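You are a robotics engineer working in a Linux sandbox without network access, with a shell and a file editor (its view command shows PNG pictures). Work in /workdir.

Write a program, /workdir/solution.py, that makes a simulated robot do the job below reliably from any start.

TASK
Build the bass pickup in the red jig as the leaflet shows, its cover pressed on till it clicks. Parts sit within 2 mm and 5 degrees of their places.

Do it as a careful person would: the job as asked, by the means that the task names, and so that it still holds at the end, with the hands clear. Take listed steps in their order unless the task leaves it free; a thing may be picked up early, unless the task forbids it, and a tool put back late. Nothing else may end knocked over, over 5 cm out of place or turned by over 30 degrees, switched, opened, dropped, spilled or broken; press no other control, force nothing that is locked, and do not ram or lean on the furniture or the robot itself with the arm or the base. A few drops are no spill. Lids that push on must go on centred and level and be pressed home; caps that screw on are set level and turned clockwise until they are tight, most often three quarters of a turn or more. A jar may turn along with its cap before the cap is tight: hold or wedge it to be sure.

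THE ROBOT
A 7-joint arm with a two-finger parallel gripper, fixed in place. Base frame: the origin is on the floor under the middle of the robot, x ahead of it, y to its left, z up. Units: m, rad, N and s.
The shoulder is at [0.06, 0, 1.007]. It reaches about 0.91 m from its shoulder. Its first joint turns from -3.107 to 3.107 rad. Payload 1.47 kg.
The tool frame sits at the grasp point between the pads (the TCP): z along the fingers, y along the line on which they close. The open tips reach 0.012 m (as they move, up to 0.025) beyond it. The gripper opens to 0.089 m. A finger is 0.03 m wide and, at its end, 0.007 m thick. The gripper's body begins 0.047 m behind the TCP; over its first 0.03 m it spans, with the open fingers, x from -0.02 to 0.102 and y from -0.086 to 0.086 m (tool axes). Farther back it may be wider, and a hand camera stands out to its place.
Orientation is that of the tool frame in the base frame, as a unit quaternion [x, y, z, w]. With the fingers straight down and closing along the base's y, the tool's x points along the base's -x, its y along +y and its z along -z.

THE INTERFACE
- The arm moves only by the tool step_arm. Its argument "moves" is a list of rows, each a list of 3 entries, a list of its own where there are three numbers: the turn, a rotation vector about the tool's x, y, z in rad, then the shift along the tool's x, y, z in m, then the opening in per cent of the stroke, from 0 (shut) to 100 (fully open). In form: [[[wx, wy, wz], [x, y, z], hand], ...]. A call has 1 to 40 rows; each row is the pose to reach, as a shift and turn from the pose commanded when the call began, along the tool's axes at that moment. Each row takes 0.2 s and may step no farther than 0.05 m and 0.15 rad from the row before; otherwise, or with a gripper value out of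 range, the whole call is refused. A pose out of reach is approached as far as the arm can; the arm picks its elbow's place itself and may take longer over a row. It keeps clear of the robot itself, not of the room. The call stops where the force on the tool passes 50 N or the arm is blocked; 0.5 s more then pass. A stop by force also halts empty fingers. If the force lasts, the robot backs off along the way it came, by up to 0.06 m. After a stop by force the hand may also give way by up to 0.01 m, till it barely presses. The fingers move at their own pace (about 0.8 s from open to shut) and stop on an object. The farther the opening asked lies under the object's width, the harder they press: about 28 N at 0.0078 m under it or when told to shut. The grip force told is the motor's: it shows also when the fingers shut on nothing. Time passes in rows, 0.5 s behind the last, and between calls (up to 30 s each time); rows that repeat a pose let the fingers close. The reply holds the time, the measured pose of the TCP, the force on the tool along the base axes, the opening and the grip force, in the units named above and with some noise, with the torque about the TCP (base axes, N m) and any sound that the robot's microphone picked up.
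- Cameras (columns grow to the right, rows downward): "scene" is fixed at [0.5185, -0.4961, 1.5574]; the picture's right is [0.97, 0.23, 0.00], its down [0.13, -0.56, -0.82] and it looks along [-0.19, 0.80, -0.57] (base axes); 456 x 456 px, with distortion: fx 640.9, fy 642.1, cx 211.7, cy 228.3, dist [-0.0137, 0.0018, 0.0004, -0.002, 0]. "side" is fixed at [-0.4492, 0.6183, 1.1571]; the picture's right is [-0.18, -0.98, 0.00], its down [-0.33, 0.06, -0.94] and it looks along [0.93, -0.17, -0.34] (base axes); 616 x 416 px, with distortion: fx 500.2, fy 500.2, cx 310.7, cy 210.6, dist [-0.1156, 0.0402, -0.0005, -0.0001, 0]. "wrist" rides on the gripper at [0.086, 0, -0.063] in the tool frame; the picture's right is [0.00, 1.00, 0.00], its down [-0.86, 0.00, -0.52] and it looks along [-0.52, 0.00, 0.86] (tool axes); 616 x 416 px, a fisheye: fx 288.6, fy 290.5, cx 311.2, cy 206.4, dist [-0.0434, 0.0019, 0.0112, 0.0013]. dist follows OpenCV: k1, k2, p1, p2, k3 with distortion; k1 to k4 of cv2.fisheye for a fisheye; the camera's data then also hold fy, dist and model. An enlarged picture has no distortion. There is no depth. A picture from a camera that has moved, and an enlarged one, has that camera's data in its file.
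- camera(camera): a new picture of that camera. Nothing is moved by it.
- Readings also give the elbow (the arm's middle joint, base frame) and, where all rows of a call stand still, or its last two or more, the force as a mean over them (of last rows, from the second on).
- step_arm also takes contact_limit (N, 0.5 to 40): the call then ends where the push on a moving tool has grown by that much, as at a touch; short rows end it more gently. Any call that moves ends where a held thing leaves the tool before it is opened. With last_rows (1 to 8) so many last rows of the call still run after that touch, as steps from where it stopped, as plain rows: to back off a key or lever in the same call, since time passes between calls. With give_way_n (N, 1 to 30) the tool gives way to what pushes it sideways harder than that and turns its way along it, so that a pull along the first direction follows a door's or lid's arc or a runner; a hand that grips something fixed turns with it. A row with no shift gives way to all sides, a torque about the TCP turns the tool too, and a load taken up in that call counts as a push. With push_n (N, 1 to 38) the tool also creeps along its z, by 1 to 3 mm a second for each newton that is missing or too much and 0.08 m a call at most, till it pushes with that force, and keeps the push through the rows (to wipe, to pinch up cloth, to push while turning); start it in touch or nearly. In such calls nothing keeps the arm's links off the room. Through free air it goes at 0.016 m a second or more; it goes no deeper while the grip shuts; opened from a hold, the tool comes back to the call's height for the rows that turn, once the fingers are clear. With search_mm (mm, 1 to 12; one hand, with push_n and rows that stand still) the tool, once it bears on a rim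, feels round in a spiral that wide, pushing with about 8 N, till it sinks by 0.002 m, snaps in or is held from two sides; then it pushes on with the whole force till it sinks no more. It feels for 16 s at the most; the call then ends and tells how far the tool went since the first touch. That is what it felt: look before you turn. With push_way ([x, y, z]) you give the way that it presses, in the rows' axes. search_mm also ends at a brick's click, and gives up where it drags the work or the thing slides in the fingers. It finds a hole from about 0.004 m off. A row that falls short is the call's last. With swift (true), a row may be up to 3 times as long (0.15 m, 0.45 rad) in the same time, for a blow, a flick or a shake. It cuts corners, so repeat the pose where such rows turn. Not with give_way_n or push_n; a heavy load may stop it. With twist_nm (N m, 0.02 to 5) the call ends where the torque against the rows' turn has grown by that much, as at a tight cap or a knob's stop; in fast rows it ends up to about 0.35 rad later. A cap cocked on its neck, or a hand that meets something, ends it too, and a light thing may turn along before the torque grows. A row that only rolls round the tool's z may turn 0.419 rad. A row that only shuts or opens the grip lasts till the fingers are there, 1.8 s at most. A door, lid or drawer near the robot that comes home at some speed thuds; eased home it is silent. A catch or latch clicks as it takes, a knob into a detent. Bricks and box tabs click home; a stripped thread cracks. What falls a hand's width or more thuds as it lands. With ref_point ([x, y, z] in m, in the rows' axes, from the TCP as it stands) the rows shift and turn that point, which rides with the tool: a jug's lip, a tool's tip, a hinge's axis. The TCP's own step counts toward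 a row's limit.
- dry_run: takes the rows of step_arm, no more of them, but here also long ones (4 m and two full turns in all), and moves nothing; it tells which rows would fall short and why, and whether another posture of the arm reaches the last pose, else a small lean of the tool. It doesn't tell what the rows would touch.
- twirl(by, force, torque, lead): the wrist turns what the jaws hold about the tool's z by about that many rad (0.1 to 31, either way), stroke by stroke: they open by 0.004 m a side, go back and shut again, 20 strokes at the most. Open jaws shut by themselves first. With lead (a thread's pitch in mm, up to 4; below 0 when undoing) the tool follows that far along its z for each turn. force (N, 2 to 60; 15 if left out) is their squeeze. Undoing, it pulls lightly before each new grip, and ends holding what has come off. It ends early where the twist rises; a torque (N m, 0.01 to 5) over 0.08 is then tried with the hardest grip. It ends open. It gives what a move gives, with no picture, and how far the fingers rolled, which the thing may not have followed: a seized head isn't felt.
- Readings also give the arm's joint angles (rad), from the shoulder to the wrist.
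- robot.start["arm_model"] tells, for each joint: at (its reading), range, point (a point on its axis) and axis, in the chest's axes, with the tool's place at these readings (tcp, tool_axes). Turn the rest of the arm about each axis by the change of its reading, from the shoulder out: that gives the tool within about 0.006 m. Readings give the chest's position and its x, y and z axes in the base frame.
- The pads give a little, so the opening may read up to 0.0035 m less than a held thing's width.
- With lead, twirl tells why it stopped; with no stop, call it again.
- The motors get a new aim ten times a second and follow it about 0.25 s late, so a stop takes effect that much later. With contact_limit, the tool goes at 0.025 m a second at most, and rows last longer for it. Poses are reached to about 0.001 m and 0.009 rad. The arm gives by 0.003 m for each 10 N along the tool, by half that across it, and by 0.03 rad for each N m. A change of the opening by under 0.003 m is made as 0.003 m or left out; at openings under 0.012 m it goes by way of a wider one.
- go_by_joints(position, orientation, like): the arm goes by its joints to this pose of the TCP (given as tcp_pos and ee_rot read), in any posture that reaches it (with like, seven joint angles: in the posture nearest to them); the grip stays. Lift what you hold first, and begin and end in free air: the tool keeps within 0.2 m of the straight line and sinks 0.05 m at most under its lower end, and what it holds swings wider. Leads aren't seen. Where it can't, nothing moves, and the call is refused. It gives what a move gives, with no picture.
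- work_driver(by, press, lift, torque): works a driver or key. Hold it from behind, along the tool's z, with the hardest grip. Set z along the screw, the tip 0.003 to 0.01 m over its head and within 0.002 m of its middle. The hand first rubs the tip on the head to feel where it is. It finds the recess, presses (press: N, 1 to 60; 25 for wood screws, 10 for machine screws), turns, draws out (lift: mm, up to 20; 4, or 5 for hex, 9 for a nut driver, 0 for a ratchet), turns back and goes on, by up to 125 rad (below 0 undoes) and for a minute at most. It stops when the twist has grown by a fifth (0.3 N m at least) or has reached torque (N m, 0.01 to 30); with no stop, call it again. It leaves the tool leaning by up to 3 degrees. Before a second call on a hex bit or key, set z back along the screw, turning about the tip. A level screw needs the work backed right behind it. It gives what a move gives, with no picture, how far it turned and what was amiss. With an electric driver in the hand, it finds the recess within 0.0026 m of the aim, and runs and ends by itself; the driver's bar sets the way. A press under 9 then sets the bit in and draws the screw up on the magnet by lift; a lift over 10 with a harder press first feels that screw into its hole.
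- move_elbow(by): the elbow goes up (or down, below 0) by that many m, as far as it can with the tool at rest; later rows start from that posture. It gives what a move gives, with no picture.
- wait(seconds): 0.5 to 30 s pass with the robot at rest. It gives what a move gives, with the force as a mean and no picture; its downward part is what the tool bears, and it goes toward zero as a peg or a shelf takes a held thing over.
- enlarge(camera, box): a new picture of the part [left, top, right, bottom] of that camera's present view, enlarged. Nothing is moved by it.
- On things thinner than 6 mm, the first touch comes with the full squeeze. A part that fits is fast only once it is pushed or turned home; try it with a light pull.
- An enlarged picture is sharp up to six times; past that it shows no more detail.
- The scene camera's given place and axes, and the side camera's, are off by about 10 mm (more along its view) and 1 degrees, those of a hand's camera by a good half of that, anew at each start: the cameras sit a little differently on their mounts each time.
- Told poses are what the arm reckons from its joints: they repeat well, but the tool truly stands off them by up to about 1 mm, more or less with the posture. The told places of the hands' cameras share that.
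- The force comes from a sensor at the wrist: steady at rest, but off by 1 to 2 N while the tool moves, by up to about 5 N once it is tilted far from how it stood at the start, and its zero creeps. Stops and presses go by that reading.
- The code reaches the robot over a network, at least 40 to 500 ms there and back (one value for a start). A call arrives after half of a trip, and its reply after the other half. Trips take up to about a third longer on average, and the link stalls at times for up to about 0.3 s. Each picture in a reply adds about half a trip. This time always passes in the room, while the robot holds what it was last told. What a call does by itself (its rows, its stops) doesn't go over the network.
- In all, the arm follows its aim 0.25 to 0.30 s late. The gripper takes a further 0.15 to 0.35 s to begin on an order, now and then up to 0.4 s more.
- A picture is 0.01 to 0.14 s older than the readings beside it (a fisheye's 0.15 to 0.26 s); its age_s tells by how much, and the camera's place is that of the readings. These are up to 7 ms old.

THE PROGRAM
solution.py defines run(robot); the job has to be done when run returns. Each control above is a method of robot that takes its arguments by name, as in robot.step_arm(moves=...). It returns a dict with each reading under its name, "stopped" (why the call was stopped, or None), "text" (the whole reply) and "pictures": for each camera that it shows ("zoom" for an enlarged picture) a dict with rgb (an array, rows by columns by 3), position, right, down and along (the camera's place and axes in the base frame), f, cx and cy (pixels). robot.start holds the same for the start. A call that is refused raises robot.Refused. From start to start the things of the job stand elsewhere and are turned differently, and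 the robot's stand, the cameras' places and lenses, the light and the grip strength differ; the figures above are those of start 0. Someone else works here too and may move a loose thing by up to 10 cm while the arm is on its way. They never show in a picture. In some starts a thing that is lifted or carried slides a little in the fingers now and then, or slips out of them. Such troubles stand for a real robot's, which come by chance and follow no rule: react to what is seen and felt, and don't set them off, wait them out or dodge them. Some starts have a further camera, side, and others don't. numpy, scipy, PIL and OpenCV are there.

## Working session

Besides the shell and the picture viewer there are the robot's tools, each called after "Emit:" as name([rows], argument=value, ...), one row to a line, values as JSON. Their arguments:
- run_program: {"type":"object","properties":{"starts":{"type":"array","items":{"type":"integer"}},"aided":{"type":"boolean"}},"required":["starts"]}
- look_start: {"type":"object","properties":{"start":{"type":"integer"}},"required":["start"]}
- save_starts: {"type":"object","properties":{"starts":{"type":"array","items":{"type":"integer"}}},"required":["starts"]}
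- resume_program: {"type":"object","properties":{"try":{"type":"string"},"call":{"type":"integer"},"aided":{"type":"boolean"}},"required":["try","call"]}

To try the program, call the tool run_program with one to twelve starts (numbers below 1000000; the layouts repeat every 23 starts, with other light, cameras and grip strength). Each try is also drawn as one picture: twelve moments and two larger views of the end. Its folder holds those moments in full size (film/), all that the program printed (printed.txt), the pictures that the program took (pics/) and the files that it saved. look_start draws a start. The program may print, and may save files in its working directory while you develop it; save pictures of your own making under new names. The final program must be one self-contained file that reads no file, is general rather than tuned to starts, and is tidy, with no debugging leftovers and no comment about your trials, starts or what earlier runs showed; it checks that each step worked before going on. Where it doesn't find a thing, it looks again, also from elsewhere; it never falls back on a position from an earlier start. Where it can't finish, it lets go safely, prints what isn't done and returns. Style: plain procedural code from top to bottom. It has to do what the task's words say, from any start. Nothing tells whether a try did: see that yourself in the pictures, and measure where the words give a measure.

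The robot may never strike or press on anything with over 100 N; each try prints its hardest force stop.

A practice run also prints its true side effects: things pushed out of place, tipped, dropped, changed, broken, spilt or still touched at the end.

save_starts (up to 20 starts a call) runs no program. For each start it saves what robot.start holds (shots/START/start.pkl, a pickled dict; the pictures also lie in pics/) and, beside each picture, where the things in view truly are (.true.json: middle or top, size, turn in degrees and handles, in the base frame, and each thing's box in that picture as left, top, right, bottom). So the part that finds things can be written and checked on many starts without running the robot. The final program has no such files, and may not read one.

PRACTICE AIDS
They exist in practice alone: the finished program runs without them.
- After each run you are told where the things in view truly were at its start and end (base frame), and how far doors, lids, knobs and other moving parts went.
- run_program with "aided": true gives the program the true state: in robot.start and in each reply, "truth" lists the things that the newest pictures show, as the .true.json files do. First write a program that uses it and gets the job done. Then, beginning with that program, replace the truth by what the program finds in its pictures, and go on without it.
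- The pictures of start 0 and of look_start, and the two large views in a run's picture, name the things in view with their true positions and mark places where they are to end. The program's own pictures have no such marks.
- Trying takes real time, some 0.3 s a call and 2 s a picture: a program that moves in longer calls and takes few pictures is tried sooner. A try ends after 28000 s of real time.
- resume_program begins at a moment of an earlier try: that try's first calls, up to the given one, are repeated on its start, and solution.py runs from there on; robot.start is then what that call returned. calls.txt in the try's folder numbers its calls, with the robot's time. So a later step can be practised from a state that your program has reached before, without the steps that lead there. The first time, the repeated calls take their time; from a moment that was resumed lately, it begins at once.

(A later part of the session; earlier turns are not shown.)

```bash
cd /workdir && cat src/d_fit.py src/e_jig.py
```

```text
# ---------------------------------------------------------------- fitting shapes to edges

def outline(half_length, half_width, radius, spacing=2.0):
    """Points (mm) round a rounded rectangle, with their outward normals."""
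    points, normals = [], []
    halves = np.array([half_length, half_width])
    for quarter, corner in enumerate([(1, 1), (-1, 1), (-1, -1), (1, -1)]):
        normal = np.array([np.cos(quarter * np.pi / 2), np.sin(quarter * np.pi / 2)]).round()
        along = np.array([-normal[1], normal[0]])
        straight = np.abs(along) @ halves - radius
        count = int(np.ceil(straight / spacing * (2 if straight < 15 else 1))) if straight > 1 else 0
        for t in (np.arange(count) + 0.5) / max(count, 1) * 2 - 1:
            points.append(normal * halves + along * t * straight)
            normals.append(normal)
        count = int(np.clip(np.ceil(radius * 1.2), 2, 7)) if radius else 0
        for angle in (quarter + (np.arange(count) + 0.5) / max(count, 1)) * np.pi / 2:
            normals.append(np.array([np.cos(angle), np.sin(angle)]))
            points.append(corner * (halves - radius) + radius * normals[-1])
    return np.c_[points, np.zeros(len(points))], np.c_[normals, np.zeros(len(points))]


def rims(kind):
    """The level edges of a shape: points (m), the normals of their side faces, and +1 on top or -1 below."""
    if kind not in state["rims"]:
        parts = []
        for x, y, half_length, half_width, radius, bottom, top in SHAPES[kind]:
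            points, normals = outline(half_length, half_width, radius)
            parts += [(points + (x, y, z), normals, np.full(len(points), side)) for z, side in ((top, 1), (bottom, -1))]
        for x, y, radius in HOLES.get(kind, []):
            points, normals = outline(radius, radius, radius)
            parts.append((points + (x, y, SHAPES[kind][0][6]), -normals, np.ones(len(points))))
        points, normals, sides = (np.concatenate(column) for column in zip(*parts))
        state["rims"][kind] = points * MM, normals, sides
    return state["rims"][kind]


def boxes_of(kind, pose, shrink=0.0):
    """A shape's prisms as boxes (pose of the middle, half sizes); rounded ones may be shrunk to lie inside."""
    return [(pose @ pose_of(MM * np.array([x, y, (bottom + top) / 2])),
             MM * np.array([half_length - shrink * radius, half_width - shrink * radius, (top - bottom) / 2]))
            for x, y, half_length, half_width, radius, bottom, top in SHAPES[kind]]


def finger_boxes(tool, gap, margin=0.0, stroke=0.0):
    """Boxes round the fingers and their links, as they sweep from this gap to one wider by the stroke."""
    tip = tip_reach(gap)
    boxes = []
    for inner, outer, top, bottom, half_width in ((0, 7, 40, 0, 15), (7, 14, 34, 16, 15), (2, 23, 50, 32, 17), (2, 36, 85, 48, 19)):
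        outer += stroke / MM / 2
        for side in (-1, 1):
            middle = (0, side * (gap / 2 + MM * (inner + outer) / 2), tip - MM * (top + bottom) / 2)
            boxes.append((tool @ pose_of(middle), MM * np.array([half_width, (outer - inner) / 2, (top - bottom) / 2]) + margin))
    return boxes


def hand_boxes(tool, gap, stroke=0.0):
    """Boxes round the fingers, the gripper's body, the wrist and the camera."""
    parts = (((0, 0, -63), (22, 55, 17)), ((0, 0, -200), (45, 60, 122)), ((62, 0, -80), (43, 32, 34)))
    return finger_boxes(tool, gap, stroke=stroke) + [(tool @ pose_of(MM * np.array(at)), MM * np.array(half)) for at, half in parts]


def hidden(eye, points, boxes):
    """Which points a box hides from the eye."""
    poses, halves = np.array([box[0] for box in boxes]), np.array([box[1] for box in boxes])[:, None]
    origin = np.einsum("bij,bi->bj", poses[:, :3, :3], eye - poses[:, :3, 3])[:, None]
    rays = (points - eye) @ poses[:, :3, :3] + 1e-12
    first, second = (-halves - origin) / rays, (halves - origin) / rays
    enter, leave = np.minimum(first, second).max(-1), np.maximum(first, second).min(-1)
    return np.any((enter < leave) & (leave > 0) & (enter < 1 - 0.5 * MM / np.linalg.norm(points - eye, axis=1)), axis=0)


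def visible_edges(kind, pose, view, screens):
    """Points and directions, in the shape's own frame, of the edges that show in a view."""
    eye = apply(inverse(pose), view["camera"][:3, 3])
    points, normals, sides = rims(kind)
    sight = unit(eye - points)
    facing = np.maximum(np.sum(sight * normals, 1), sight[:, 2] * sides) > 0.08
    points, directions = [points[facing]], [np.cross(UP, normals[facing])]
    for x, y, half_length, _, radius, bottom, top in SHAPES[kind]:
        if radius == half_length and radius != 3.9:
            flank = unit(np.cross(UP, eye - MM * np.array([x, y, 0]))) * radius
            heights = np.linspace(bottom + 1.5, top - 1.5, 8)
            points.append(MM * np.array([(x, y, z) + side * flank for z in heights for side in (-1, 1)]))
            directions.append(np.tile(UP, (16, 1)))
    points, directions = np.concatenate(points), np.concatenate(directions)
    placed = apply(pose, points)
    boxes = boxes_of(kind, pose, 0.3) + finger_boxes(view["tool"], view["gap"], 0.3 * MM) + list(screens)
    keep = in_picture(view, project(view, placed)) & ~hidden(view["camera"][:3, 3], placed, boxes)
    return points[keep], directions[keep]


def find_edges(view, points, directions, reach):
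    """Looks across each projected edge for a colour step: where it is, the way across, its offset and strength."""
    pixels = project(view, points)
    along = unit(project(view, points + 0.1 * MM * directions) - pixels)
    across = along[:, ::-1] * (1, -1)
    step = max(0.5, reach / 8)
    offsets = np.arange(-np.ceil(2 * reach / step) - 3, np.ceil(2 * reach / step) + 4) * step
    track = pixels[:, None] + across[:, None] * offsets[:, None]
    profile = sum(sample(view["image"], track + k * along[:, None], cv2.BORDER_REPLICATE) for k in (-1.2, 0, 1.2)) / 3
    slope = np.linalg.norm(gaussian_filter1d(profile, 1.4, axis=1, order=1), axis=2) / 0.5
    strength = slope / (profile.mean((1, 2))[:, None] + 25)
    peaks = (slope[:, 1:-1] >= slope[:, :-2]) & (slope[:, 1:-1] > slope[:, 2:])
    merit = peaks * np.sqrt(strength[:, 1:-1]) * np.exp(-0.5 * (offsets[1:-1] / reach) ** 2)
    rows, best = np.arange(len(points)), merit.argmax(1) + 1
    before, peak, after = slope[rows, best - 1], slope[rows, best], slope[rows, best + 1]
    offset = offsets[best] + step * np.clip(0.5 * (before - after) / np.minimum(before - 2 * peak + after, -1e-6), -1, 1)
    return pixels + across * offset[:, None], across, offset, np.clip((strength[rows, best] - 0.015) / 0.06, 0, 1)


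def fit_shape(kind, pose, views, slack, reaches=(3.0, 2.0, 1.2, 0.7, 0.4), screens=(), axes=np.eye(3), prior=None):
    """Fits a shape's pose to the edges in some views.

    slack says how far the pose is thought to be from the prior, along (mm) and about (degrees) the given axes.
    reaches are the distances (mm) within which edges are sought, round by round.
    Returns the pose and the share of its edges that were found.
    """
    prior = pose if prior is None else prior
    middle = MM * UP * (SHAPES[kind][0][5] + SHAPES[kind][0][6]) / 2
    stiffness = np.kron(np.eye(2), axes.T) / (np.array(slack) * np.repeat([MM, DEG], 3))[:, None]
    support = 0.0
    for reach in reaches:
        jacobians, offsets, weights, scales = [], [], [], []
        centre = apply(pose, middle)
        for view in views:
            points, directions = visible_edges(kind, pose, view, screens)
            if len(points) < 6:
                continue
            points = apply(pose, points)
            sight = points - view["camera"][:3, 3]
            depth = sight @ view["camera"][:3, 2]
            scale = max(1.2, reach * MM * view["focal"][0] / depth.mean())
            _, across, offset, weight = find_edges(view, points, directions @ pose[:3, :3].T, scale)
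            sideways = across @ view["camera"][:3, :2].T
            gradient = (sideways - np.outer(np.sum(sideways * sight, 1) / depth, view["camera"][:3, 2]))
            gradient *= view["focal"][0] / depth[:, None]
            jacobians.append(np.c_[gradient, np.cross(points - centre, gradient)])
            offsets.append(offset)
            weights.append(weight)
            scales.append(np.full(len(points), scale))
        if not jacobians:
            return pose, 0.0
        jacobian, offset, weight, scale = (np.concatenate(column) for column in (jacobians, offsets, weights, scales))
        away = np.r_[centre - apply(prior, middle), turn_vector(pose[:3, :3] @ prior[:3, :3].T)]
        change = np.zeros(6)
        for _ in range(4):
            robust = weight / (1 + ((offset - jacobian @ change) / (0.5 * scale)) ** 2) / np.maximum(1.5, 0.6 * scale) ** 2
            change = np.linalg.solve((jacobian.T * robust) @ jacobian + stiffness.T @ stiffness,
                                     jacobian.T @ (robust * offset) - stiffness.T @ stiffness @ away)
        support = float(np.mean(weight * np.exp(-0.5 * ((offset - jacobian @ change) / scale * 1.3) ** 2)))
        rotation = turn(change[3:]) @ pose[:3, :3]
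        pose = pose_of(centre + change[:3] - rotation @ middle, rotation)
    return pose, support


# ---------------------------------------------------------------- the jig and the camera's mount

def spot_jig(view, height):
    """The rough pose of a red slab of the jig's size that lies on light wood, and how well it matches."""
    step = 2 * MM
    grid = plane_grid(pose_of((0.2, 0.1, height)), 0.85, 0.95, step)
    red, green, blue = np.moveaxis(sample(view["image"], project(view, grid)) + 3, -1, 0)
    reddish = cv2.morphologyEx(np.uint8((red > 1.45 * green) & (red > 1.45 * blue) & (green < 1.45 * blue)),
                               cv2.MORPH_OPEN, np.ones((3, 3)))
    woody = (red > 0.95 * green) & (red < 1.5 * green) & (green > 1.18 * blue)
    best, best_merit = None, 0.3
    for contour in cv2.findContours(reddish, cv2.RETR_EXTERNAL, cv2.CHAIN_APPROX_SIMPLE)[0]:
        (u, v), size, angle = cv2.minAreaRect(contour)
        misfit = np.abs(np.log(np.maximum(sorted(size), 1) * step / (0.092, 0.150))).sum()
        place = grid[0, 0] + (u * step, v * step, 0)
        if misfit > 1.0 or np.linalg.norm(place - SHOULDER) > 0.85:
            continue
        inside = cv2.fillConvexPoly(np.zeros_like(reddish), cv2.convexHull(contour), 1)
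        ring = cv2.dilate(inside, np.ones((21, 21))) > cv2.dilate(inside, np.ones((7, 7)))
        merit = woody[ring].mean() * (1 - 0.5 * misfit)
        if merit > best_merit:
            yaw = angle * DEG + (np.pi / 2 if size[0] < size[1] else 0)
            best, best_merit = level_pose(place, yaw), merit
    return best, best_merit


def look_from_above(robot, point):
    """Takes the hand high over a point and returns the wide picture of its camera."""
    for heading in (150, -150, 100, -100):
        if go_by_joints(robot, looking_pose(point, 0.37, heading * DEG, 31 * DEG)):
            take_readings(robot.wait(seconds=0.5), 0.4)
            return make_view(robot.camera(camera="wrist")["pictures"]["wrist"])
    return None


def find_jig(robot):
    """Spots the jig in the first pictures, or else by looking round, and confirms it from above."""
    spotted = [spot_jig(make_view(picture), USUAL_JIG_HEIGHT) for picture in robot.start["pictures"].values()]
    spotted = [(pose[:3, 3], merit) for pose, merit in spotted if pose is not None]
    votes = [sum(merit for other, merit in spotted if np.linalg.norm(other - place) < 0.1) + own for place, own in spotted]
    places = [spotted[index][0] for index in np.argsort(votes)[::-1]]
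    places += [(0.06 + 0.55 * np.cos(a), 0.55 * np.sin(a), USUAL_JIG_HEIGHT) for a in DEG * np.array([40, 0, 80, -40, -80])]
    for place in places:
        for _ in range(2):
            view = look_from_above(robot, np.array(place))
            jig = spot_jig(view, USUAL_JIG_HEIGHT)[0] if view else None
            if jig is None:
                break
            if np.linalg.norm(jig[:3, 3] - place) < 0.12:
                return jig
            place = jig[:3, 3]
    raise Trouble("the red jig was not found")


def fit_jig_alone(view, height):
    """The jig's pose as one view shows it, whatever the error of the camera's place."""
    rough = spot_jig(view, height)[0]
    if rough is None:
        return None, 0.0
    sight = unit(rough[:3, 3] - view["camera"][:3, 3])
    fits = [fit_shape("jig", shifted(rough, sight * far), [view], (20, 20, 20, 1.5, 1.5, 5), (5, 4, 3, 2, 1.2, 0.7, 0.4, 0.4))
            for far in (-0.03, -0.015, 0, 0.015, 0.03)]
    return max(fits, key=lambda fit: fit[1])


def feel_jig_top(robot, jig):
    """The height of the jig's top, by a light touch of the fingertips in its middle."""
    state["opening"] = 0.014
    above = jig[:3, 3] + UP * (tip_reach(0.014) + 0.035)
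    heading = tool_angles(state["aim"])[0]
    move(robot, tool_pose(above, heading))
    for depth, stride in ((0.07, 0.004), (0.006, 0.001)):
        if move(robot, shifted(state["aim"], -UP * depth), stride, contact_limit=2.5):
            raise Trouble("the jig's top was not felt")
        height = state["tool"][2, 3] - tip_reach(state["gap"])
        move(robot, shifted(state["aim"], UP * 0.003))
    state["opening"] = STROKE
    move(robot, shifted(state["aim"], UP * 0.05))
    return height


def sight_jig(view, jig):
    """Where the jig's edges are in a view, or None if it does not show well."""
    seen, support = fit_jig_alone(view, jig[2, 3])
    if support < 0.4:
        return None
    seen = seen if seen[:3, 0] @ jig[:3, 0] > 0 else seen @ level_pose(0, np.pi)
    points, directions = visible_edges("jig", seen, view, ())
    pixels, across, _, weight = find_edges(view, apply(seen, points), directions @ seen[:3, :3].T, 1.5)
    weight *= np.select([points[:, 2] > 2 * MM, np.abs(points[:, 2] + 2 * MM) < 1.5 * MM], [1.0, 0.5], 0.0)
    return {"view": view, "points": points, "pixels": pixels, "across": across * weight[:, None], "place": seen[:3, 3]}


def fit_mount(sightings, jig):
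    """The camera's mount and the jig's pose on which all sightings agree; the jig's height stays as given."""
    def unpack(x):
        return pose_of(CAMERA_PLACE + x[:3], turn(x[3:6]) @ CAMERA_AXES), level_pose((x[6], x[7], jig[2, 3]), x[8])

    def misfits(x):
        mount, pose = unpack(x)
        pixels = [project(dict(one["view"], camera=one["view"]["tool"] @ mount), apply(pose, one["points"])) for one in sightings]
        return np.concatenate([np.sum((there - one["pixels"]) * one["across"], 1) for there, one in zip(pixels, sightings)])

    result = least_squares(misfits, np.r_[np.zeros(6), jig[:2, 3], yaw_of(jig)], loss="soft_l1", f_scale=0.7, x_scale=0.001)
    if np.median(np.abs(result.fun)) > 1.5:
        raise Trouble("the views of the jig do not agree")
    return unpack(result.x)


def calibrate(robot, jig):
    """Finds the jig exactly and how the hand's camera sits on its mount, from views round the jig and a touch on it."""
    corners = MM * np.array([(a * 90, b * 60, 0) for a, b in CORNERS])
    sightings = []
    for heading, distance, aside in ((150, 0.26, 0.09), (90, 0.17, 0), (30, 0.24, -0.09), (-30, 0.17, 0),
                                     (-90, 0.26, 0.09), (-90, 0.26, -0.09), (-150, 0.17, 0)):
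        pose = looking_pose(jig[:3, 3], distance, heading * DEG) @ pose_of((0, aside, 0))
        if joint_angles(pose) is not None and move(robot, pose, rest=2):
            sightings.append(sight_jig(take_view(robot, apply(jig, corners)), jig))
    sightings = [one for one in sightings if one]
    if len(sightings) < 3:
        raise Trouble("the jig was not seen clearly")
    jig[:3, 3] = np.mean([one["place"] for one in sightings], axis=0)
    jig[2, 3] = feel_jig_top(robot, jig)
    state["mount"], jig = fit_mount(sightings, jig)
    state["jig"] = jig if jig[:2, 1] @ (jig[:2, 3] - SHOULDER[:2]) > 0 else jig @ level_pose(0, np.pi)
    state["kit"] = state["jig"]
    measure_wood([one["view"] for one in sightings])


def track_jig(views, screens):
    """Follows the jig, which slides on the board when it is pushed, and all that is in it. Returns its pose as seen."""
    jig, screens = state["jig"], screens + thing_boxes(state["built"])
    seen, support = fit_shape("jig", jig, views, (3, 3, 0.4, 0.2, 0.2, 2), screens=screens)
    for x, y, yaw in [(0, 0, 0)] + [(5 * a, 5 * b, 2 * c) for a, b in CORNERS for c in (-1, 1)]:
        if support < 0.7:
            start = jig @ level_pose(MM * np.array([x, y, 0]), yaw * DEG)
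            fit = fit_shape("jig", start, views, (6, 6, 0.4, 0.2, 0.2, 4), (5, 4, 3, 2, 1.2, 0.7, 0.4), screens)
            seen, support = max((seen, support), fit, key=lambda fit: fit[1])
    print("  jig support %.2f" % support, (apply(inverse(jig), seen[:3, 3]) / MM).round(1), "%.1f" % (wrap(yaw_of(seen) - yaw_of(jig)) / DEG))  #D
    if support < 0.5:
        return None
    place_jig(level_pose(np.r_[seen[:2, 3], jig[2, 3]], yaw_of(seen)))
    return seen


def place_jig(jig):
    change = jig @ inverse(state["jig"])
    state.update(jig=jig, built=[dict(thing, pose=change @ thing["pose"]) for thing in state["built"]])


def begin(robot):
    model = robot.start["arm_model"]
    state.clear()
    state.update(arm={key: np.array(value) for key, value in model.items()}, chest=robot.start["chest position"],
                 mount=pose_of(CAMERA_PLACE, CAMERA_AXES), lens=make_view(robot.start["pictures"]["wrist"]),
                 opening=STROKE, rims={}, built=[], things=[], leaflet=[], held=None, stale=1, doubt=False)
    state["arm"]["axis"] = unit(state["arm"]["axis"])
    take_readings(robot.start)
```

```bash
cd /workdir && cat src/f_find.py
```

```text
# ---------------------------------------------------------------- finding the parts

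def middle_of(kind):
    return MM * UP * (SHAPES[kind][0][5] + SHAPES[kind][0][6]) / 2


def half_sizes(kind):
    return np.array([SHAPES[kind][0][2] * MM, SHAPES[kind][0][3] * MM, middle_of(kind)[2]])


def centre_of(thing):
    return apply(thing["pose"], middle_of(thing["kind"]))


def fixed_boxes():
    """The table, the kit's board and the jig."""
    slab = state["jig"] @ pose_of(-6 * MM * UP), MM * np.array([75, 46, 6])
    return boxes_of("table", state["kit"]) + boxes_of("board", state["kit"]) + [slab] + boxes_of("jig", state["jig"])[1:]


def thing_boxes(things):
    return [box for thing in things for box in boxes_of(thing["kind"], thing["pose"])]


def ground(points, boxes):
    """The height of what lies under some points, the boxes being about level."""
    heights = np.full(points.shape[:-1], -np.inf)
    for pose, half in boxes:
        inside = np.all(np.abs(apply(inverse(pose), points)[..., :2]) < half[:2], axis=-1)
        heights = np.maximum(heights, np.where(inside, pose[2, 3] + half[2], -np.inf))
    return np.maximum(heights, state["jig"][2, 3] + SHAPES["table"][0][6] * MM)


def measure_wood(views):
    """The colour of the board round the jig, which serves as the reference for all colours."""
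    ring = apply(state["jig"], MM * np.array([[(x, y, -12) for x in range(-90, 91, 10) for y in (-75, -65, 65, 75)]]))
    colours = [sample(view["image"], project(view, ring))[in_picture(view, project(view, ring))] for view in views]
    state["wood"] = np.median(np.concatenate(colours), axis=0)


def likeness(view, kind):
    """How much each pixel has the colour of a kind of part, from 0 to 1."""
    if kind not in view:
        image = cv2.GaussianBlur(view["image"], (0, 0), 1.0)
        red, green, blue = np.moveaxis(np.log((image + 4) / np.float32(state["wood"] + 4)), -1, 0)
        (warm, warm_spread), (cool, cool_spread), (darkest, brightest) = COLOURS[kind]
        brightness = (red + green + blue) / 3
        outside = np.maximum(0, np.maximum(darkest - brightness, brightness - brightest))
        distance = ((red - green - warm) / warm_spread) ** 2 + ((blue - green - cool) / cool_spread) ** 2 + (outside / 0.1) ** 2
        glare = (image[..., 1] > 240) * (kind in ("baseplate", "pole")) | (brightness > 0.2) * (blue - green > 0.15) * (kind == "pole")
        view[kind] = np.uint8(255 * np.maximum(1 / (1 + distance ** 2 / 2), glare))
    return view[kind]


def open_pixels(view, boxes):
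    """A mask of the pixels that neither the fingers nor these boxes take up."""
    mask = np.full(view["image"].shape[:2], 255, np.uint8)
    lattice = np.stack(np.meshgrid(*[np.linspace(-1, 1, 5)] * 3), -1).reshape(-1, 3)
    for pose, half in finger_boxes(view["tool"], view["gap"], MM) + boxes:
        pixels = project(view, apply(pose, lattice * half))
        pixels = pixels[np.abs(pixels).max(1) < 9000]
        if len(pixels) > 2:
            cv2.fillConvexPoly(mask, cv2.convexHull(np.int32(pixels.round())), 0)
    return mask


def plan_view(kind, views, masks, grid):
    """A kind's likeness on a level grid, as a mean over the views, and the number of views at each point."""
    total, count = 0.0, 0.0
    for view, mask in zip(views, masks):
        pixels = cv2.resize(np.float32(project(view, grid[1::3, 1::3])), grid.shape[1::-1])
        seen = sample(mask, pixels) / np.float32(255)
        total, count = total + seen * sample(likeness(view, kind), pixels) / np.float32(255), count + seen
    return total / np.maximum(count, 1), count


def find_leaflet(views):
    """A box round the leaflet that leans behind the board, from the white line of its foot."""
    table = state["kit"] @ pose_of((0, 0.18, -0.02))
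    grid = plane_grid(table, 0.36, 0.06, MM)
    white = plan_view("pole", views, [open_pixels(view, []) for view in views], grid)[0]
    white = cv2.morphologyEx(np.uint8(white > 0.3), cv2.MORPH_OPEN, np.ones((3, 25)))
    columns = np.nonzero(white.any(0))[0]
    if len(columns) < 150:
        return []
    foot = white.argmax(0)[columns]
    slope, offset = least_squares(lambda line: line[0] * columns + line[1] - foot, (0, np.median(foot)), loss="cauchy").x
    rows = np.clip(slope * columns + offset + 2, 0, len(white) - 1).astype(int)
    columns = columns[white[rows, columns] > 0]
    runs = np.split(columns, np.nonzero(np.diff(columns) > 30)[0] + 1)
    left, right = max(runs, key=len)[[0, -1]] + (-10, 10)
    middle = MM * np.array([(left + right) / 2 - 360, slope * (left + right) / 2 + offset - 61.5, 0])
    sheet = table @ level_pose(middle, slope) @ pose_of(rotation=turn((-LEAFLET_LEAN, 0, 0)))
    return [(sheet @ pose_of((0, 0.02, 0.17)), np.array([MM * (right - left) / 2, 0.02, 0.17]))]


def stencil(half, round_ends, yaw, step):
    """A filter that answers to a patch of this size and turn that stands out from its surroundings."""
    reach = int((np.hypot(*half[:2]) + 0.005) / step) + 1
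    points = plane_grid(level_pose(0, -yaw), (reach + 0.5) * step, (reach + 0.5) * step, step)
    points = np.abs(points + turn(-UP * yaw) @ (step / 2, step / 2, 0))[..., :2]
    radius = half[1] if round_ends else 0
    beyond = points - half[:2] + radius
    distance = np.linalg.norm(np.maximum(beyond, 0), axis=-1) + np.minimum(beyond.max(-1), 0) - radius
    inside, ring = distance < -0.5 * MM, (distance > 1.5 * MM) & (distance < 5 * MM)
    return np.float32(inside / inside.sum() - 0.8 * ring / ring.sum())


def candidates(kind, posture, views, masks, area):
    """Places (centre, yaw, merit) where a part in this posture shows in the views, the best first."""
    frame, half_length, half_width = area
    half = np.abs(posture) @ half_sizes(kind)
    step = MM if kind == "pole" else 1.5 * MM
    yaws = [0] if half[0] == half[1] else np.arange(0, np.pi, 0.2 if kind == "pole" else 0.087)
    round_ends = kind in ("coil", "pole") and posture[2, 2] > 0.5
    stencils = [stencil(half, round_ends, yaw, step) for yaw in yaws]
    lift = half[2] * (1.5 if kind == "pole" and not round_ends else 2)
    levels = [-0.020, -0.012, -0.004] + [0.002, 0.021] * bool(state["built"])
    found = []
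    for level in levels:
        grid = plane_grid(frame @ pose_of(UP * (level + lift)), half_length, half_width, step)
        grid = grid[:grid.shape[0] // 3 * 3, :grid.shape[1] // 3 * 3]
        picture = plan_view(kind, views, masks, grid)[0]
        merits = np.array([cv2.filter2D(picture, -1, one, borderType=cv2.BORDER_CONSTANT) for one in stencils])
        merit = merits.max(0)
        for row, column in np.argwhere((merit > 0.25) & (merit == cv2.dilate(merit, np.ones((9, 9))))):
            yaw = yaw_of(frame) + yaws[merits[:, row, column].argmax()]
            found.append((grid[row, column] - UP * (lift - half[2]), yaw, merit[row, column]))
    found.sort(key=lambda entry: -entry[2])
    return [entry for index, entry in enumerate(found)
            if all(np.linalg.norm((entry[0] - other[0])[:2]) > max(0.3 * half[0], 0.006) for other in found[:index])]


def resting_poses(kind, posture, centre, yaw):
    """The poses in which a part at about this place can rest on what is known, then some that need another support."""
    half = np.abs(posture) @ half_sizes(kind)
    flat = np.stack(np.meshgrid(*[np.linspace(-h, h, int(h / 0.0015) + 2) for h in half[:2] * 0.95], 0), -1).reshape(-1, 3)
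    heights = ground(apply(level_pose(centre, yaw), flat), fixed_boxes() + thing_boxes(state["built"]))
    resting = []
    for x, y in 0.25 * np.minimum(half[:2], 0.02) * np.array([(0, 0)] + CORNERS):
        plane = linprog((x, y, 1), -np.c_[flat[:, :2], np.ones(len(flat))], -heights,
                        bounds=[(-0.55, 0.55), (-0.55, 0.55), (None, None)]).x
        if all(np.abs((plane - other) * (half[0], half[1], 1)).max() > MM for other in resting):
            resting.append(plane)
    propped = [(0, 0, centre[2] - half[2])]
    if half[0] > half[1]:
        slopes = [(sign * min(0.35, 0.005 / half[0]), 0) for sign in (-1, 1)] + [(0, sign * 0.35) for sign in (-1, 1)]
        propped += [(x, y, heights.min() + abs(x) * half[0] + abs(y) * half[1]) for x, y in slopes[:2 if kind == "pole" else 4]]
    poses = []
    for x_slope, y_slope, height in resting + propped:
        normal = unit(np.array([-x_slope, -y_slope, 1]))
        forward = unit(np.array([1, 0, x_slope]))
        rotation = turn(UP * yaw) @ np.stack([forward, np.cross(normal, forward), normal], 1) @ posture
        place = np.r_[centre[:2], height + half[2] / normal[2]]
        poses.append(pose_of(place - rotation @ middle_of(kind), rotation))
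    return poses[:len(resting)], poses[len(resting):]


def colour_match(kind, pose, views, screens):
    """How much a part's upturned face has its colour, as a mean over the views that show it, and their number."""
    half = half_sizes(kind)
    face = np.abs(pose[2, :3]).argmax()
    spread = np.array([0.35, 0.35, 0.8] if kind == "pole" else [0.85, 0.7, 0.7])
    points = np.stack(np.meshgrid(*[np.linspace(-1, 1, n) for n in (9, 4, 4)]), -1).reshape(-1, 3) * spread * half
    if kind == "pole" and face != 2:
        points = apply(pose, points * UP + middle_of(kind)) + UP * half[0] + np.cross(UP, pose[:3, 2]) * points[:, :1]
    else:
        points[:, face] = np.sign(pose[2, face]) * half[face]
        for x, y, radius in HOLES.get(kind, []) * int(face == 2):
            points = points[np.hypot(points[:, 0] - x * MM, points[:, 1] - y * MM) > (radius + 1) * MM]
        points = apply(pose, points + middle_of(kind))
    total, count = 0.0, 0.0
    for view in views:
        pixels = project(view, points)
        seen = in_picture(view, pixels) & ~hidden(view["camera"][:3, 3], points, finger_boxes(view["tool"], view["gap"]) + screens)
        total += np.sum(sample(likeness(view, kind), pixels[None])[0] * seen) / 255 / len(points)
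        count += seen.mean()
    return total / max(count, 0.5), count


def judge(kind, pose, support, views, screens):
    """A fitted part as a thing, with a merit from its edges, its colour and the number of views that show it."""
    match, count = colour_match(kind, pose, views, screens)
    merit = np.sqrt(support) * match ** (1.0 if kind == "pole" else 0.5) * min(1.0, 0.7 + 0.15 * count)
    return {"kind": kind, "pose": pose, "merit": merit, "views": views, "count": count}


def settle_on(kind, posture, centre, yaw, views, screens):
    """The best fit among the ways in which a part can rest at a place."""
    best = {"merit": 0}
    slack = (6, 6, 0.5, 0.3, 0.3, 1) if kind == "pole" and posture[2, 2] > 0.5 else (6, 6, 0.5, 0.7, 1, 6)
    for starts, doubt, looseness in zip(resting_poses(kind, posture, centre, yaw), (1.0, 0.88), (1, 4)):
        for start in starts if best["merit"] < 0.8 else []:
            fit = fit_shape(kind, start, views, np.array(slack) * looseness, screens=screens, axes=turn(UP * yaw))
            thing = judge(kind, *fit, views, screens)
            if thing["merit"] * doubt > best["merit"]:
                best = dict(thing, merit=thing["merit"] * doubt)
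    return best


def detect(kind, wanted, views, area, known):
    """The loose parts of one kind that some views show within an area, besides the known ones."""
    screens = state["leaflet"] + thing_boxes(known + state["built"])
    alike = [thing for thing in state["built"] if thing["kind"] in (kind, "magnet" if kind == "coil" else kind)]
    masked = state["leaflet"] + thing_boxes(known + alike) + boxes_of("jig", state["jig"])[1:]
    masks = [open_pixels(view, [(pose, half + MM) for pose, half in masked]) for view in views]
    options = []
    for posture in [np.eye(3)] + ([turn(TOPPLED[kind])] if kind in TOPPLED else []):
        for centre, yaw, _ in candidates(kind, posture, views, masks, area)[:wanted + 2 + wanted // 2]:
            showing = [view for view in views if in_picture(view, project(view, centre), -20)]
            options.append(settle_on(kind, posture, centre, yaw, showing, screens))
    chosen = []
    for thing in sorted(options, key=lambda option: -option["merit"]):
        if thing["merit"] > 0.35 and not any(overlap(thing, other) for other in chosen + alike):
            if colour_match(kind, thing["pose"], thing["views"], screens + thing_boxes(chosen))[1] > 0.5 * thing["count"]:
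                chosen.append(thing)
    return chosen[:wanted]


def overlap(thing, other):
    """Whether two things take up the same room."""
    return gaps(boxes_of(thing["kind"], thing["pose"], 0.3)[:1], boxes_of(other["kind"], other["pose"], 0.3)[:1]).min() < -1.5 * MM


def gaps(boxes, others):
    """How far apart each pair of boxes is at the least; below zero they overlap."""
    first, second = np.array([box[0] for box in boxes])[:, None], np.array([box[0] for box in others])[None]
    axes = [np.swapaxes(side[..., :3, :3], -1, -2) for side in np.broadcast_arrays(first, second)]
    crossed = np.cross(axes[0][..., :, None, :], axes[1][..., None, :, :]).reshape(len(boxes), len(others), 9, 3)
    ways = unit(np.concatenate(axes + [crossed + 1e-7 * axes[0][..., :1, :]], axis=2))
    extent = np.abs(ways @ first[..., :3, :3]) @ np.array([box[1] for box in boxes])[:, None, :, None]
    extent += np.abs(ways @ second[..., :3, :3]) @ np.array([box[1] for box in others])[None, :, :, None]
    return (np.abs(ways @ (second - first)[..., :3, 3:]) - extent).max((2, 3))
```

```bash
cd /workdir && cat src/g_plan.py
```

```text
# ---------------------------------------------------------------- planning grips

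def obstacles(things, room):
    """Boxes that the hand has to keep out of: the furniture and what is built, widened by the room, and loose things."""
    level = fixed_boxes() + thing_boxes(state["built"])
    return ([(pose, half + (room, room, 0)) for pose, half in level] + [(pose, half + room) for pose, half in thing_boxes(things)]
            + [(pose, half + room + MM) for pose, half in state["leaflet"]])


def near(boxes, point, distance):
    """Those boxes that come within a distance of a point."""
    return [box for box in boxes if np.linalg.norm(np.maximum(np.abs(apply(inverse(box[0]), point)) - box[1], 0)) < distance]


def lowest(boxes):
    return min(pose[2, 3] - np.abs(pose[2, :3]) @ half for pose, half in boxes)


def bottom_of(kind, pose):
    """The height of a part's lowest point."""
    return apply(pose, rims(kind)[0])[:, 2].min()


def upright(thing):
    return abs(thing["pose"][2, 2]) > 0.7


def seat_pose(seat):
    return state["jig"] @ pose_of(MM * np.array(seat))


def grip_frames(thing):
    """The places at which a part can be pinched.

    Each has a frame whose y is the line along which the fingers close and whose z is up, the half sizes of the faces
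    that the pads meet (y being half the width), the wanted and least bite, a cost, and whether it suits the seat.
    """
    kind, pose, half = thing["kind"], thing["pose"], half_sizes(thing["kind"])
    rotation, centre, bites = pose[:3, :3], centre_of(thing), BITES[kind]
    quarter = turn(UP * np.pi / 2)
    if kind == "pole" and upright(thing):
        grips = [(centre, rotation @ turn(UP * yaw), half * (0, 1, 0.93), bites, 0, True) for yaw in np.arange(0, np.pi, 15 * DEG)]
    elif kind == "pole":
        side = unit(np.cross(UP, rotation[:, 2]))
        rotation = np.stack([rotation[:, 2], side, np.cross(rotation[:, 2], side)], 1)
        grips = [(centre, rotation, np.array([0.93 * half[2], half[1], 0]), (4.2, 2.2), 0, False),
                 (centre, rotation @ quarter, half[[0, 2, 1]] * (0.7, 1, 0.7), (6.5, 3.5), 0, False)]
    else:
        if not upright(thing):
            rotation, half = rotation @ turn((np.sign(rotation[2, 1]) * -np.pi / 2, 0, 0)), half[[0, 2, 1]]
        grips = [(centre, rotation, half - (SHAPES[kind][0][4] * MM, 0, 0), bites, 5 * (not upright(thing)), upright(thing))]
        if 2 * half[0] < STROKE - 0.006:
            grips.append((centre, rotation @ quarter, half[[1, 0, 2]], bites, 0, False))
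        if kind == "baseplate":
            grips += [(apply(pose, MM * np.array([x, 0, 11])), rotation, MM * np.array([0, 13.2, 5]), (8.5, 5), 1.5, True) for x in (-43.5, 43.5)]
    return [(pose_of(place, frame @ turn(UP * flip)), *rest) for place, frame, *rest in grips for flip in (0, np.pi)]


def pinch(frame, half, shift, pitch, roll):
    """The tool pose at which both pads just reach a part's faces, the width they meet and the width they must pass."""
    rotation = turn((roll, 0, 0)) @ turn((0, -pitch, 0)) @ FINGERS_DOWN
    faces = np.stack(np.meshgrid(np.linspace(-1, 1, 41), (-1, 1), (-1, 1)), -1).reshape(2, -1, 3) * half @ rotation
    middle = np.array([shift, 0, half[2]]) @ rotation
    covered = np.abs(faces[..., 0] - middle[0]) < 0.0141
    if not covered.any(1).all():
        return None
    depth = np.where(covered, faces[..., 2], np.inf).min(1).max()
    width = 2 * half[1] * np.cos(roll) + half[2] * abs(np.sin(roll))
    place = rotation @ (middle[0], 0, depth - tip_reach(width))
    return frame @ pose_of(place, rotation), width, np.ptp(faces[..., 1])


def approach(tool):
    """The way out of a grip: back along the fingers, or straight up where they lean far."""
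    return -tool[:3, 2] if tool[2, 2] < -0.8 else UP


def fit_in(kind, seat, hold, width, others, leeway=0.0):
    """The best way to bring a held part to its seat: its pose there, the height at which to let go, and the cost."""
    best = None
    boxes = near(obstacles(others, 0.2 * MM), seat[:3, 3], 0.15)
    heading = tool_angles(state["aim"])[0]
    spin = yaw_of(pose_of(rotation=FINGERS_DOWN) @ hold) if kind == "pole" else 0
    for yaw in np.arange(4) * np.pi / 2 if kind == "pole" else (0, np.pi):
        pose = seat @ level_pose(0, yaw + spin)
        tool = pose @ inverse(hold)
        for lift in MM * np.arange(0, DROPS[kind] + leeway + 0.1, 0.5):
            if gaps(hand_boxes(shifted(tool, UP * lift), width, RELEASE), boxes).min() > (0.2 * MM if kind != "baseplate" else -0.1 * MM):
                cost = (20 if kind == "pole" else 150) * lift + 0.15 * abs(tool_angles(tool)[0] - heading) + 0.5 * abs(np.sin(yaw))
                if (best is None or cost < best["cost"]) and joint_angles(shifted(tool, UP * 0.02)) is not None:
                    best = {"pose": pose, "lift": lift, "cost": cost}
                break
    return best


def steep_grip(frame, half):
    """A grip with the pads' corners on the rear end of a lying pole, from which a quarter turn of the hand stands it up."""
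    rotation = turn((0, -STEEP, 0)) @ FINGERS_DOWN
    corner = np.array([0.004 - half[0], 0, 0.5 * MM - half[1]])
    return frame @ pose_of(corner - rotation @ (-0.015, 0, tip_reach(2 * half[1])), rotation)


def steep_plans(thing, others, room=3 * MM):
    for frame, half, *_ in grip_frames(thing)[:2]:
        tool = steep_grip(frame, half)
        clear = gaps(hand_boxes(tool, 2 * half[1], 0.009), obstacles(others, room))
        if abs(frame[2, 0]) < 0.1 and clear[:2].min() > -0.6 * MM and clear[2:].min() > 3 * MM:
            if all(joint_angles(shifted(tool, UP * lift)) is not None for lift in (0, 0.05)):
                yield {"thing": thing, "tool": tool, "width": 2 * half[1], "opening": 2 * half[1] + 0.009,
                       "floor": 0.5 * MM, "to_floor": True, "direct": False, "cost": 10}


def grip_options(thing, others, seat):
    """Ways to set the fingers on a thing, the plainest first; those that cannot serve for its seat come last."""
    surroundings = [(spare * MM, near(obstacles(others, room * MM), centre_of(thing), 0.2), penalty)
                    for spare, room, penalty in ((5.5, 6, 0), (4, 3, 0.8), (3, 1.5, 2), (2, 0.7, 5))]
    standing = thing["kind"] == "pole" and upright(thing)
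    options = []
    for frame, half, bites, extra, suits in grip_frames(thing):
        heading = tool_angles(frame @ pose_of(rotation=FINGERS_DOWN))[0]
        extra += 0.2 * abs(heading + 1.2 * standing) + 1.5 * (abs(heading) > 155 * DEG)
        own = boxes_of("baseplate", thing["pose"])[:1] + boxes_of("baseplate", thing["pose"])[5:] if half[0] == 0 and not standing else []
        shifts = (0, 4, -4, 7, -7, 10, -10, 13, -13, 14.7, -14.7) if half[0] < 0.02 else (0, 4, -4, 8, -8, 13, -13, 20, -20, 28, -28, 36, -36, 44, -44)
        for shift in MM * np.array([shift for shift in shifts if abs(shift) * MM < half[0] + (0.012 if half[0] else 0.0105)]):
            for pitch in DEG * np.array((0, 6, -6, 12, -12, 18, -18, 24, -24, 32, 40, 48)):
                for roll in DEG * np.array((0,) if standing else (0, 7, -7, 14, -14)):
                    hopeful = suits and roll == 0 and seat is not None
                    cost = extra + 60 * abs(shift) + 6 * abs(pitch) + 30 * abs(roll)
                    options += [(cost + penalty + 20 * (not hopeful), hopeful, frame, half, bites, shift, pitch, roll, spare, boxes + own)
                                for spare, boxes, penalty in surroundings]
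    return sorted(options, key=lambda option: option[0])


def plan_grip(thing, seat, others):
    """The best grip on a thing, or None. It is direct if the part can go from it straight into the seat."""
    kind = thing["kind"]
    best = next(steep_plans(thing, others), None) if kind == "pole" and not upright(thing) and seat is not None else None
    out_of_reach = set()
    for cost, hopeful, frame, half, (wanted, least), shift, pitch, roll, spare, boxes in grip_options(thing, others, seat):
        if best and cost >= best["cost"] - 0.3:
            break
        attitude = (id(frame), pitch, roll, round(shift / 0.02))
        pinched = attitude not in out_of_reach and pinch(frame, half, shift, pitch, roll)
        if not pinched:
            continue
        touching, width, passage = pinched
        opening = min(STROKE, max(passage + 2 * spare, 0.0122))
        if gaps(hand_boxes(touching @ pose_of(UP * least * MM), width, opening - width), boxes).min() < 0.4 * MM:
            continue
        if any(joint_angles(shifted(touching, approach(touching) * lift)) is None for lift in (0.025, -least * MM)):
            out_of_reach.add(attitude)
            continue
        for bite in np.linspace(wanted, least, 6):
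            tool = touching @ pose_of(UP * bite * MM)
            hand = hand_boxes(tool, width, opening - width)
            if gaps(hand, boxes).min() < 0.4 * MM:
                continue
            direct = hopeful and fit_in(kind, seat, inverse(tool) @ thing["pose"], width, others) is not None
            total = cost + 2.5 * (wanted - bite) / (wanted - least) + 20 * (hopeful and not direct)
            if best is None or total < best["cost"]:
                floor = gaps(hand, fixed_boxes() + thing_boxes(state["built"])).min()
                best = {"thing": thing, "tool": tool, "width": width, "opening": opening, "direct": direct, "cost": total,
                        "to_floor": floor < MM and bite < 2.6}
                best.update(floor=floor, info=np.round((width / MM, shift / MM, pitch / DEG, roll / DEG, bite, spare / MM), 1))  #D
            if direct or not hopeful:
                break
    return best


def rest_attitude(held):
    """How to lean the hand to set the held part down the right way up, and the tool's height over the ground then."""
    kind, hold = held["kind"], held["hold"]
    axis = hold[:3, 2] * (-1 if hold[2, 2] > 0 else 1)
    if kind == "pole" and axis[2] > -np.cos(36 * DEG):
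        axis = unit(axis * axis[2] - UP)
    normal = np.cross(axis, -UP)
    options = []
    for angle in np.linspace(1, 0, 11) * min(np.arccos(np.clip(-axis[2], -1, 1)), 50 * DEG):
        tool = pose_of(rotation=FINGERS_DOWN @ turn(unit(normal) * angle))
        part = bottom_of(kind, tool @ hold)
        drop = max(0.0, part - lowest(hand_boxes(tool, held["width"], RELEASE)))
        options.append((max(drop, 1.5 * MM) - 0.003 * angle, tool, drop - part))
    return min(options, key=lambda option: option[0])[1:]


def plan_rest(held):
    """A tool pose that sets the held part on a free, level spot from which it can be taken well."""
    kind = held["kind"]
    attitude, height = rest_attitude(held)
    boxes = obstacles(state["things"], 4 * MM)
    spots = [apply(state["kit"], (x, y, 0)) for x in np.arange(-0.24, 0.35, 0.02) for y in np.arange(-0.17, 0.09, 0.02)]
    spots.sort(key=lambda spot: abs(np.linalg.norm((spot - SHOULDER)[:2]) - 0.53) + 0.4 * np.linalg.norm(spot - state["jig"][:3, 3]))
    for margin in (0.024, 0.014):
        for spot in spots:
            for heading in DEG * np.array((0, -30, 30, -60, 60, -90, 90, -120, 120, -150, 150)):
                tool = level_pose(0, azimuth(spot) + heading) @ attitude
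                tool = shifted(tool, spot * (1, 1, 0) - apply(tool @ held["hold"], middle_of(kind)) * (1, 1, 0))
                tool = shifted(tool, UP * (ground(spot, fixed_boxes()) + height))
                thing = {"kind": kind, "pose": tool @ held["hold"]}
                frame = level_pose(spot, yaw_of(thing["pose"]))
                half = np.abs(frame[:3, :3].T @ thing["pose"][:3, :3]) @ half_sizes(kind) + margin
                under = ground(plane_grid(frame, half[0], half[1], 0.004), fixed_boxes() + thing_boxes(state["things"]))
                if np.ptp(under) > MM or under.max() > state["jig"][2, 3] - MM:
                    continue
                if gaps(hand_boxes(shifted(tool, UP * MM), held["width"], 0.012), boxes).min() < 0 or joint_angles(tool) is None:
                    continue
                if kind != "pole" or upright(thing) or next(steep_plans(laid_flat(thing), state["things"], 0.008), None):
                    return tool
    return None


def laid_flat(pole):
    """A lying pole as it comes to rest when it is let go."""
    centre, axis = centre_of(pole), unit(pole["pose"][:3, 2] * (1, 1, 0))
    centre[2] = ground(centre, fixed_boxes()) + half_sizes("pole")[0]
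    rotation = np.stack([UP, np.cross(axis, UP), axis], 1)
    return {"kind": "pole", "pose": pose_of(centre - rotation @ middle_of("pole"), rotation)}
```

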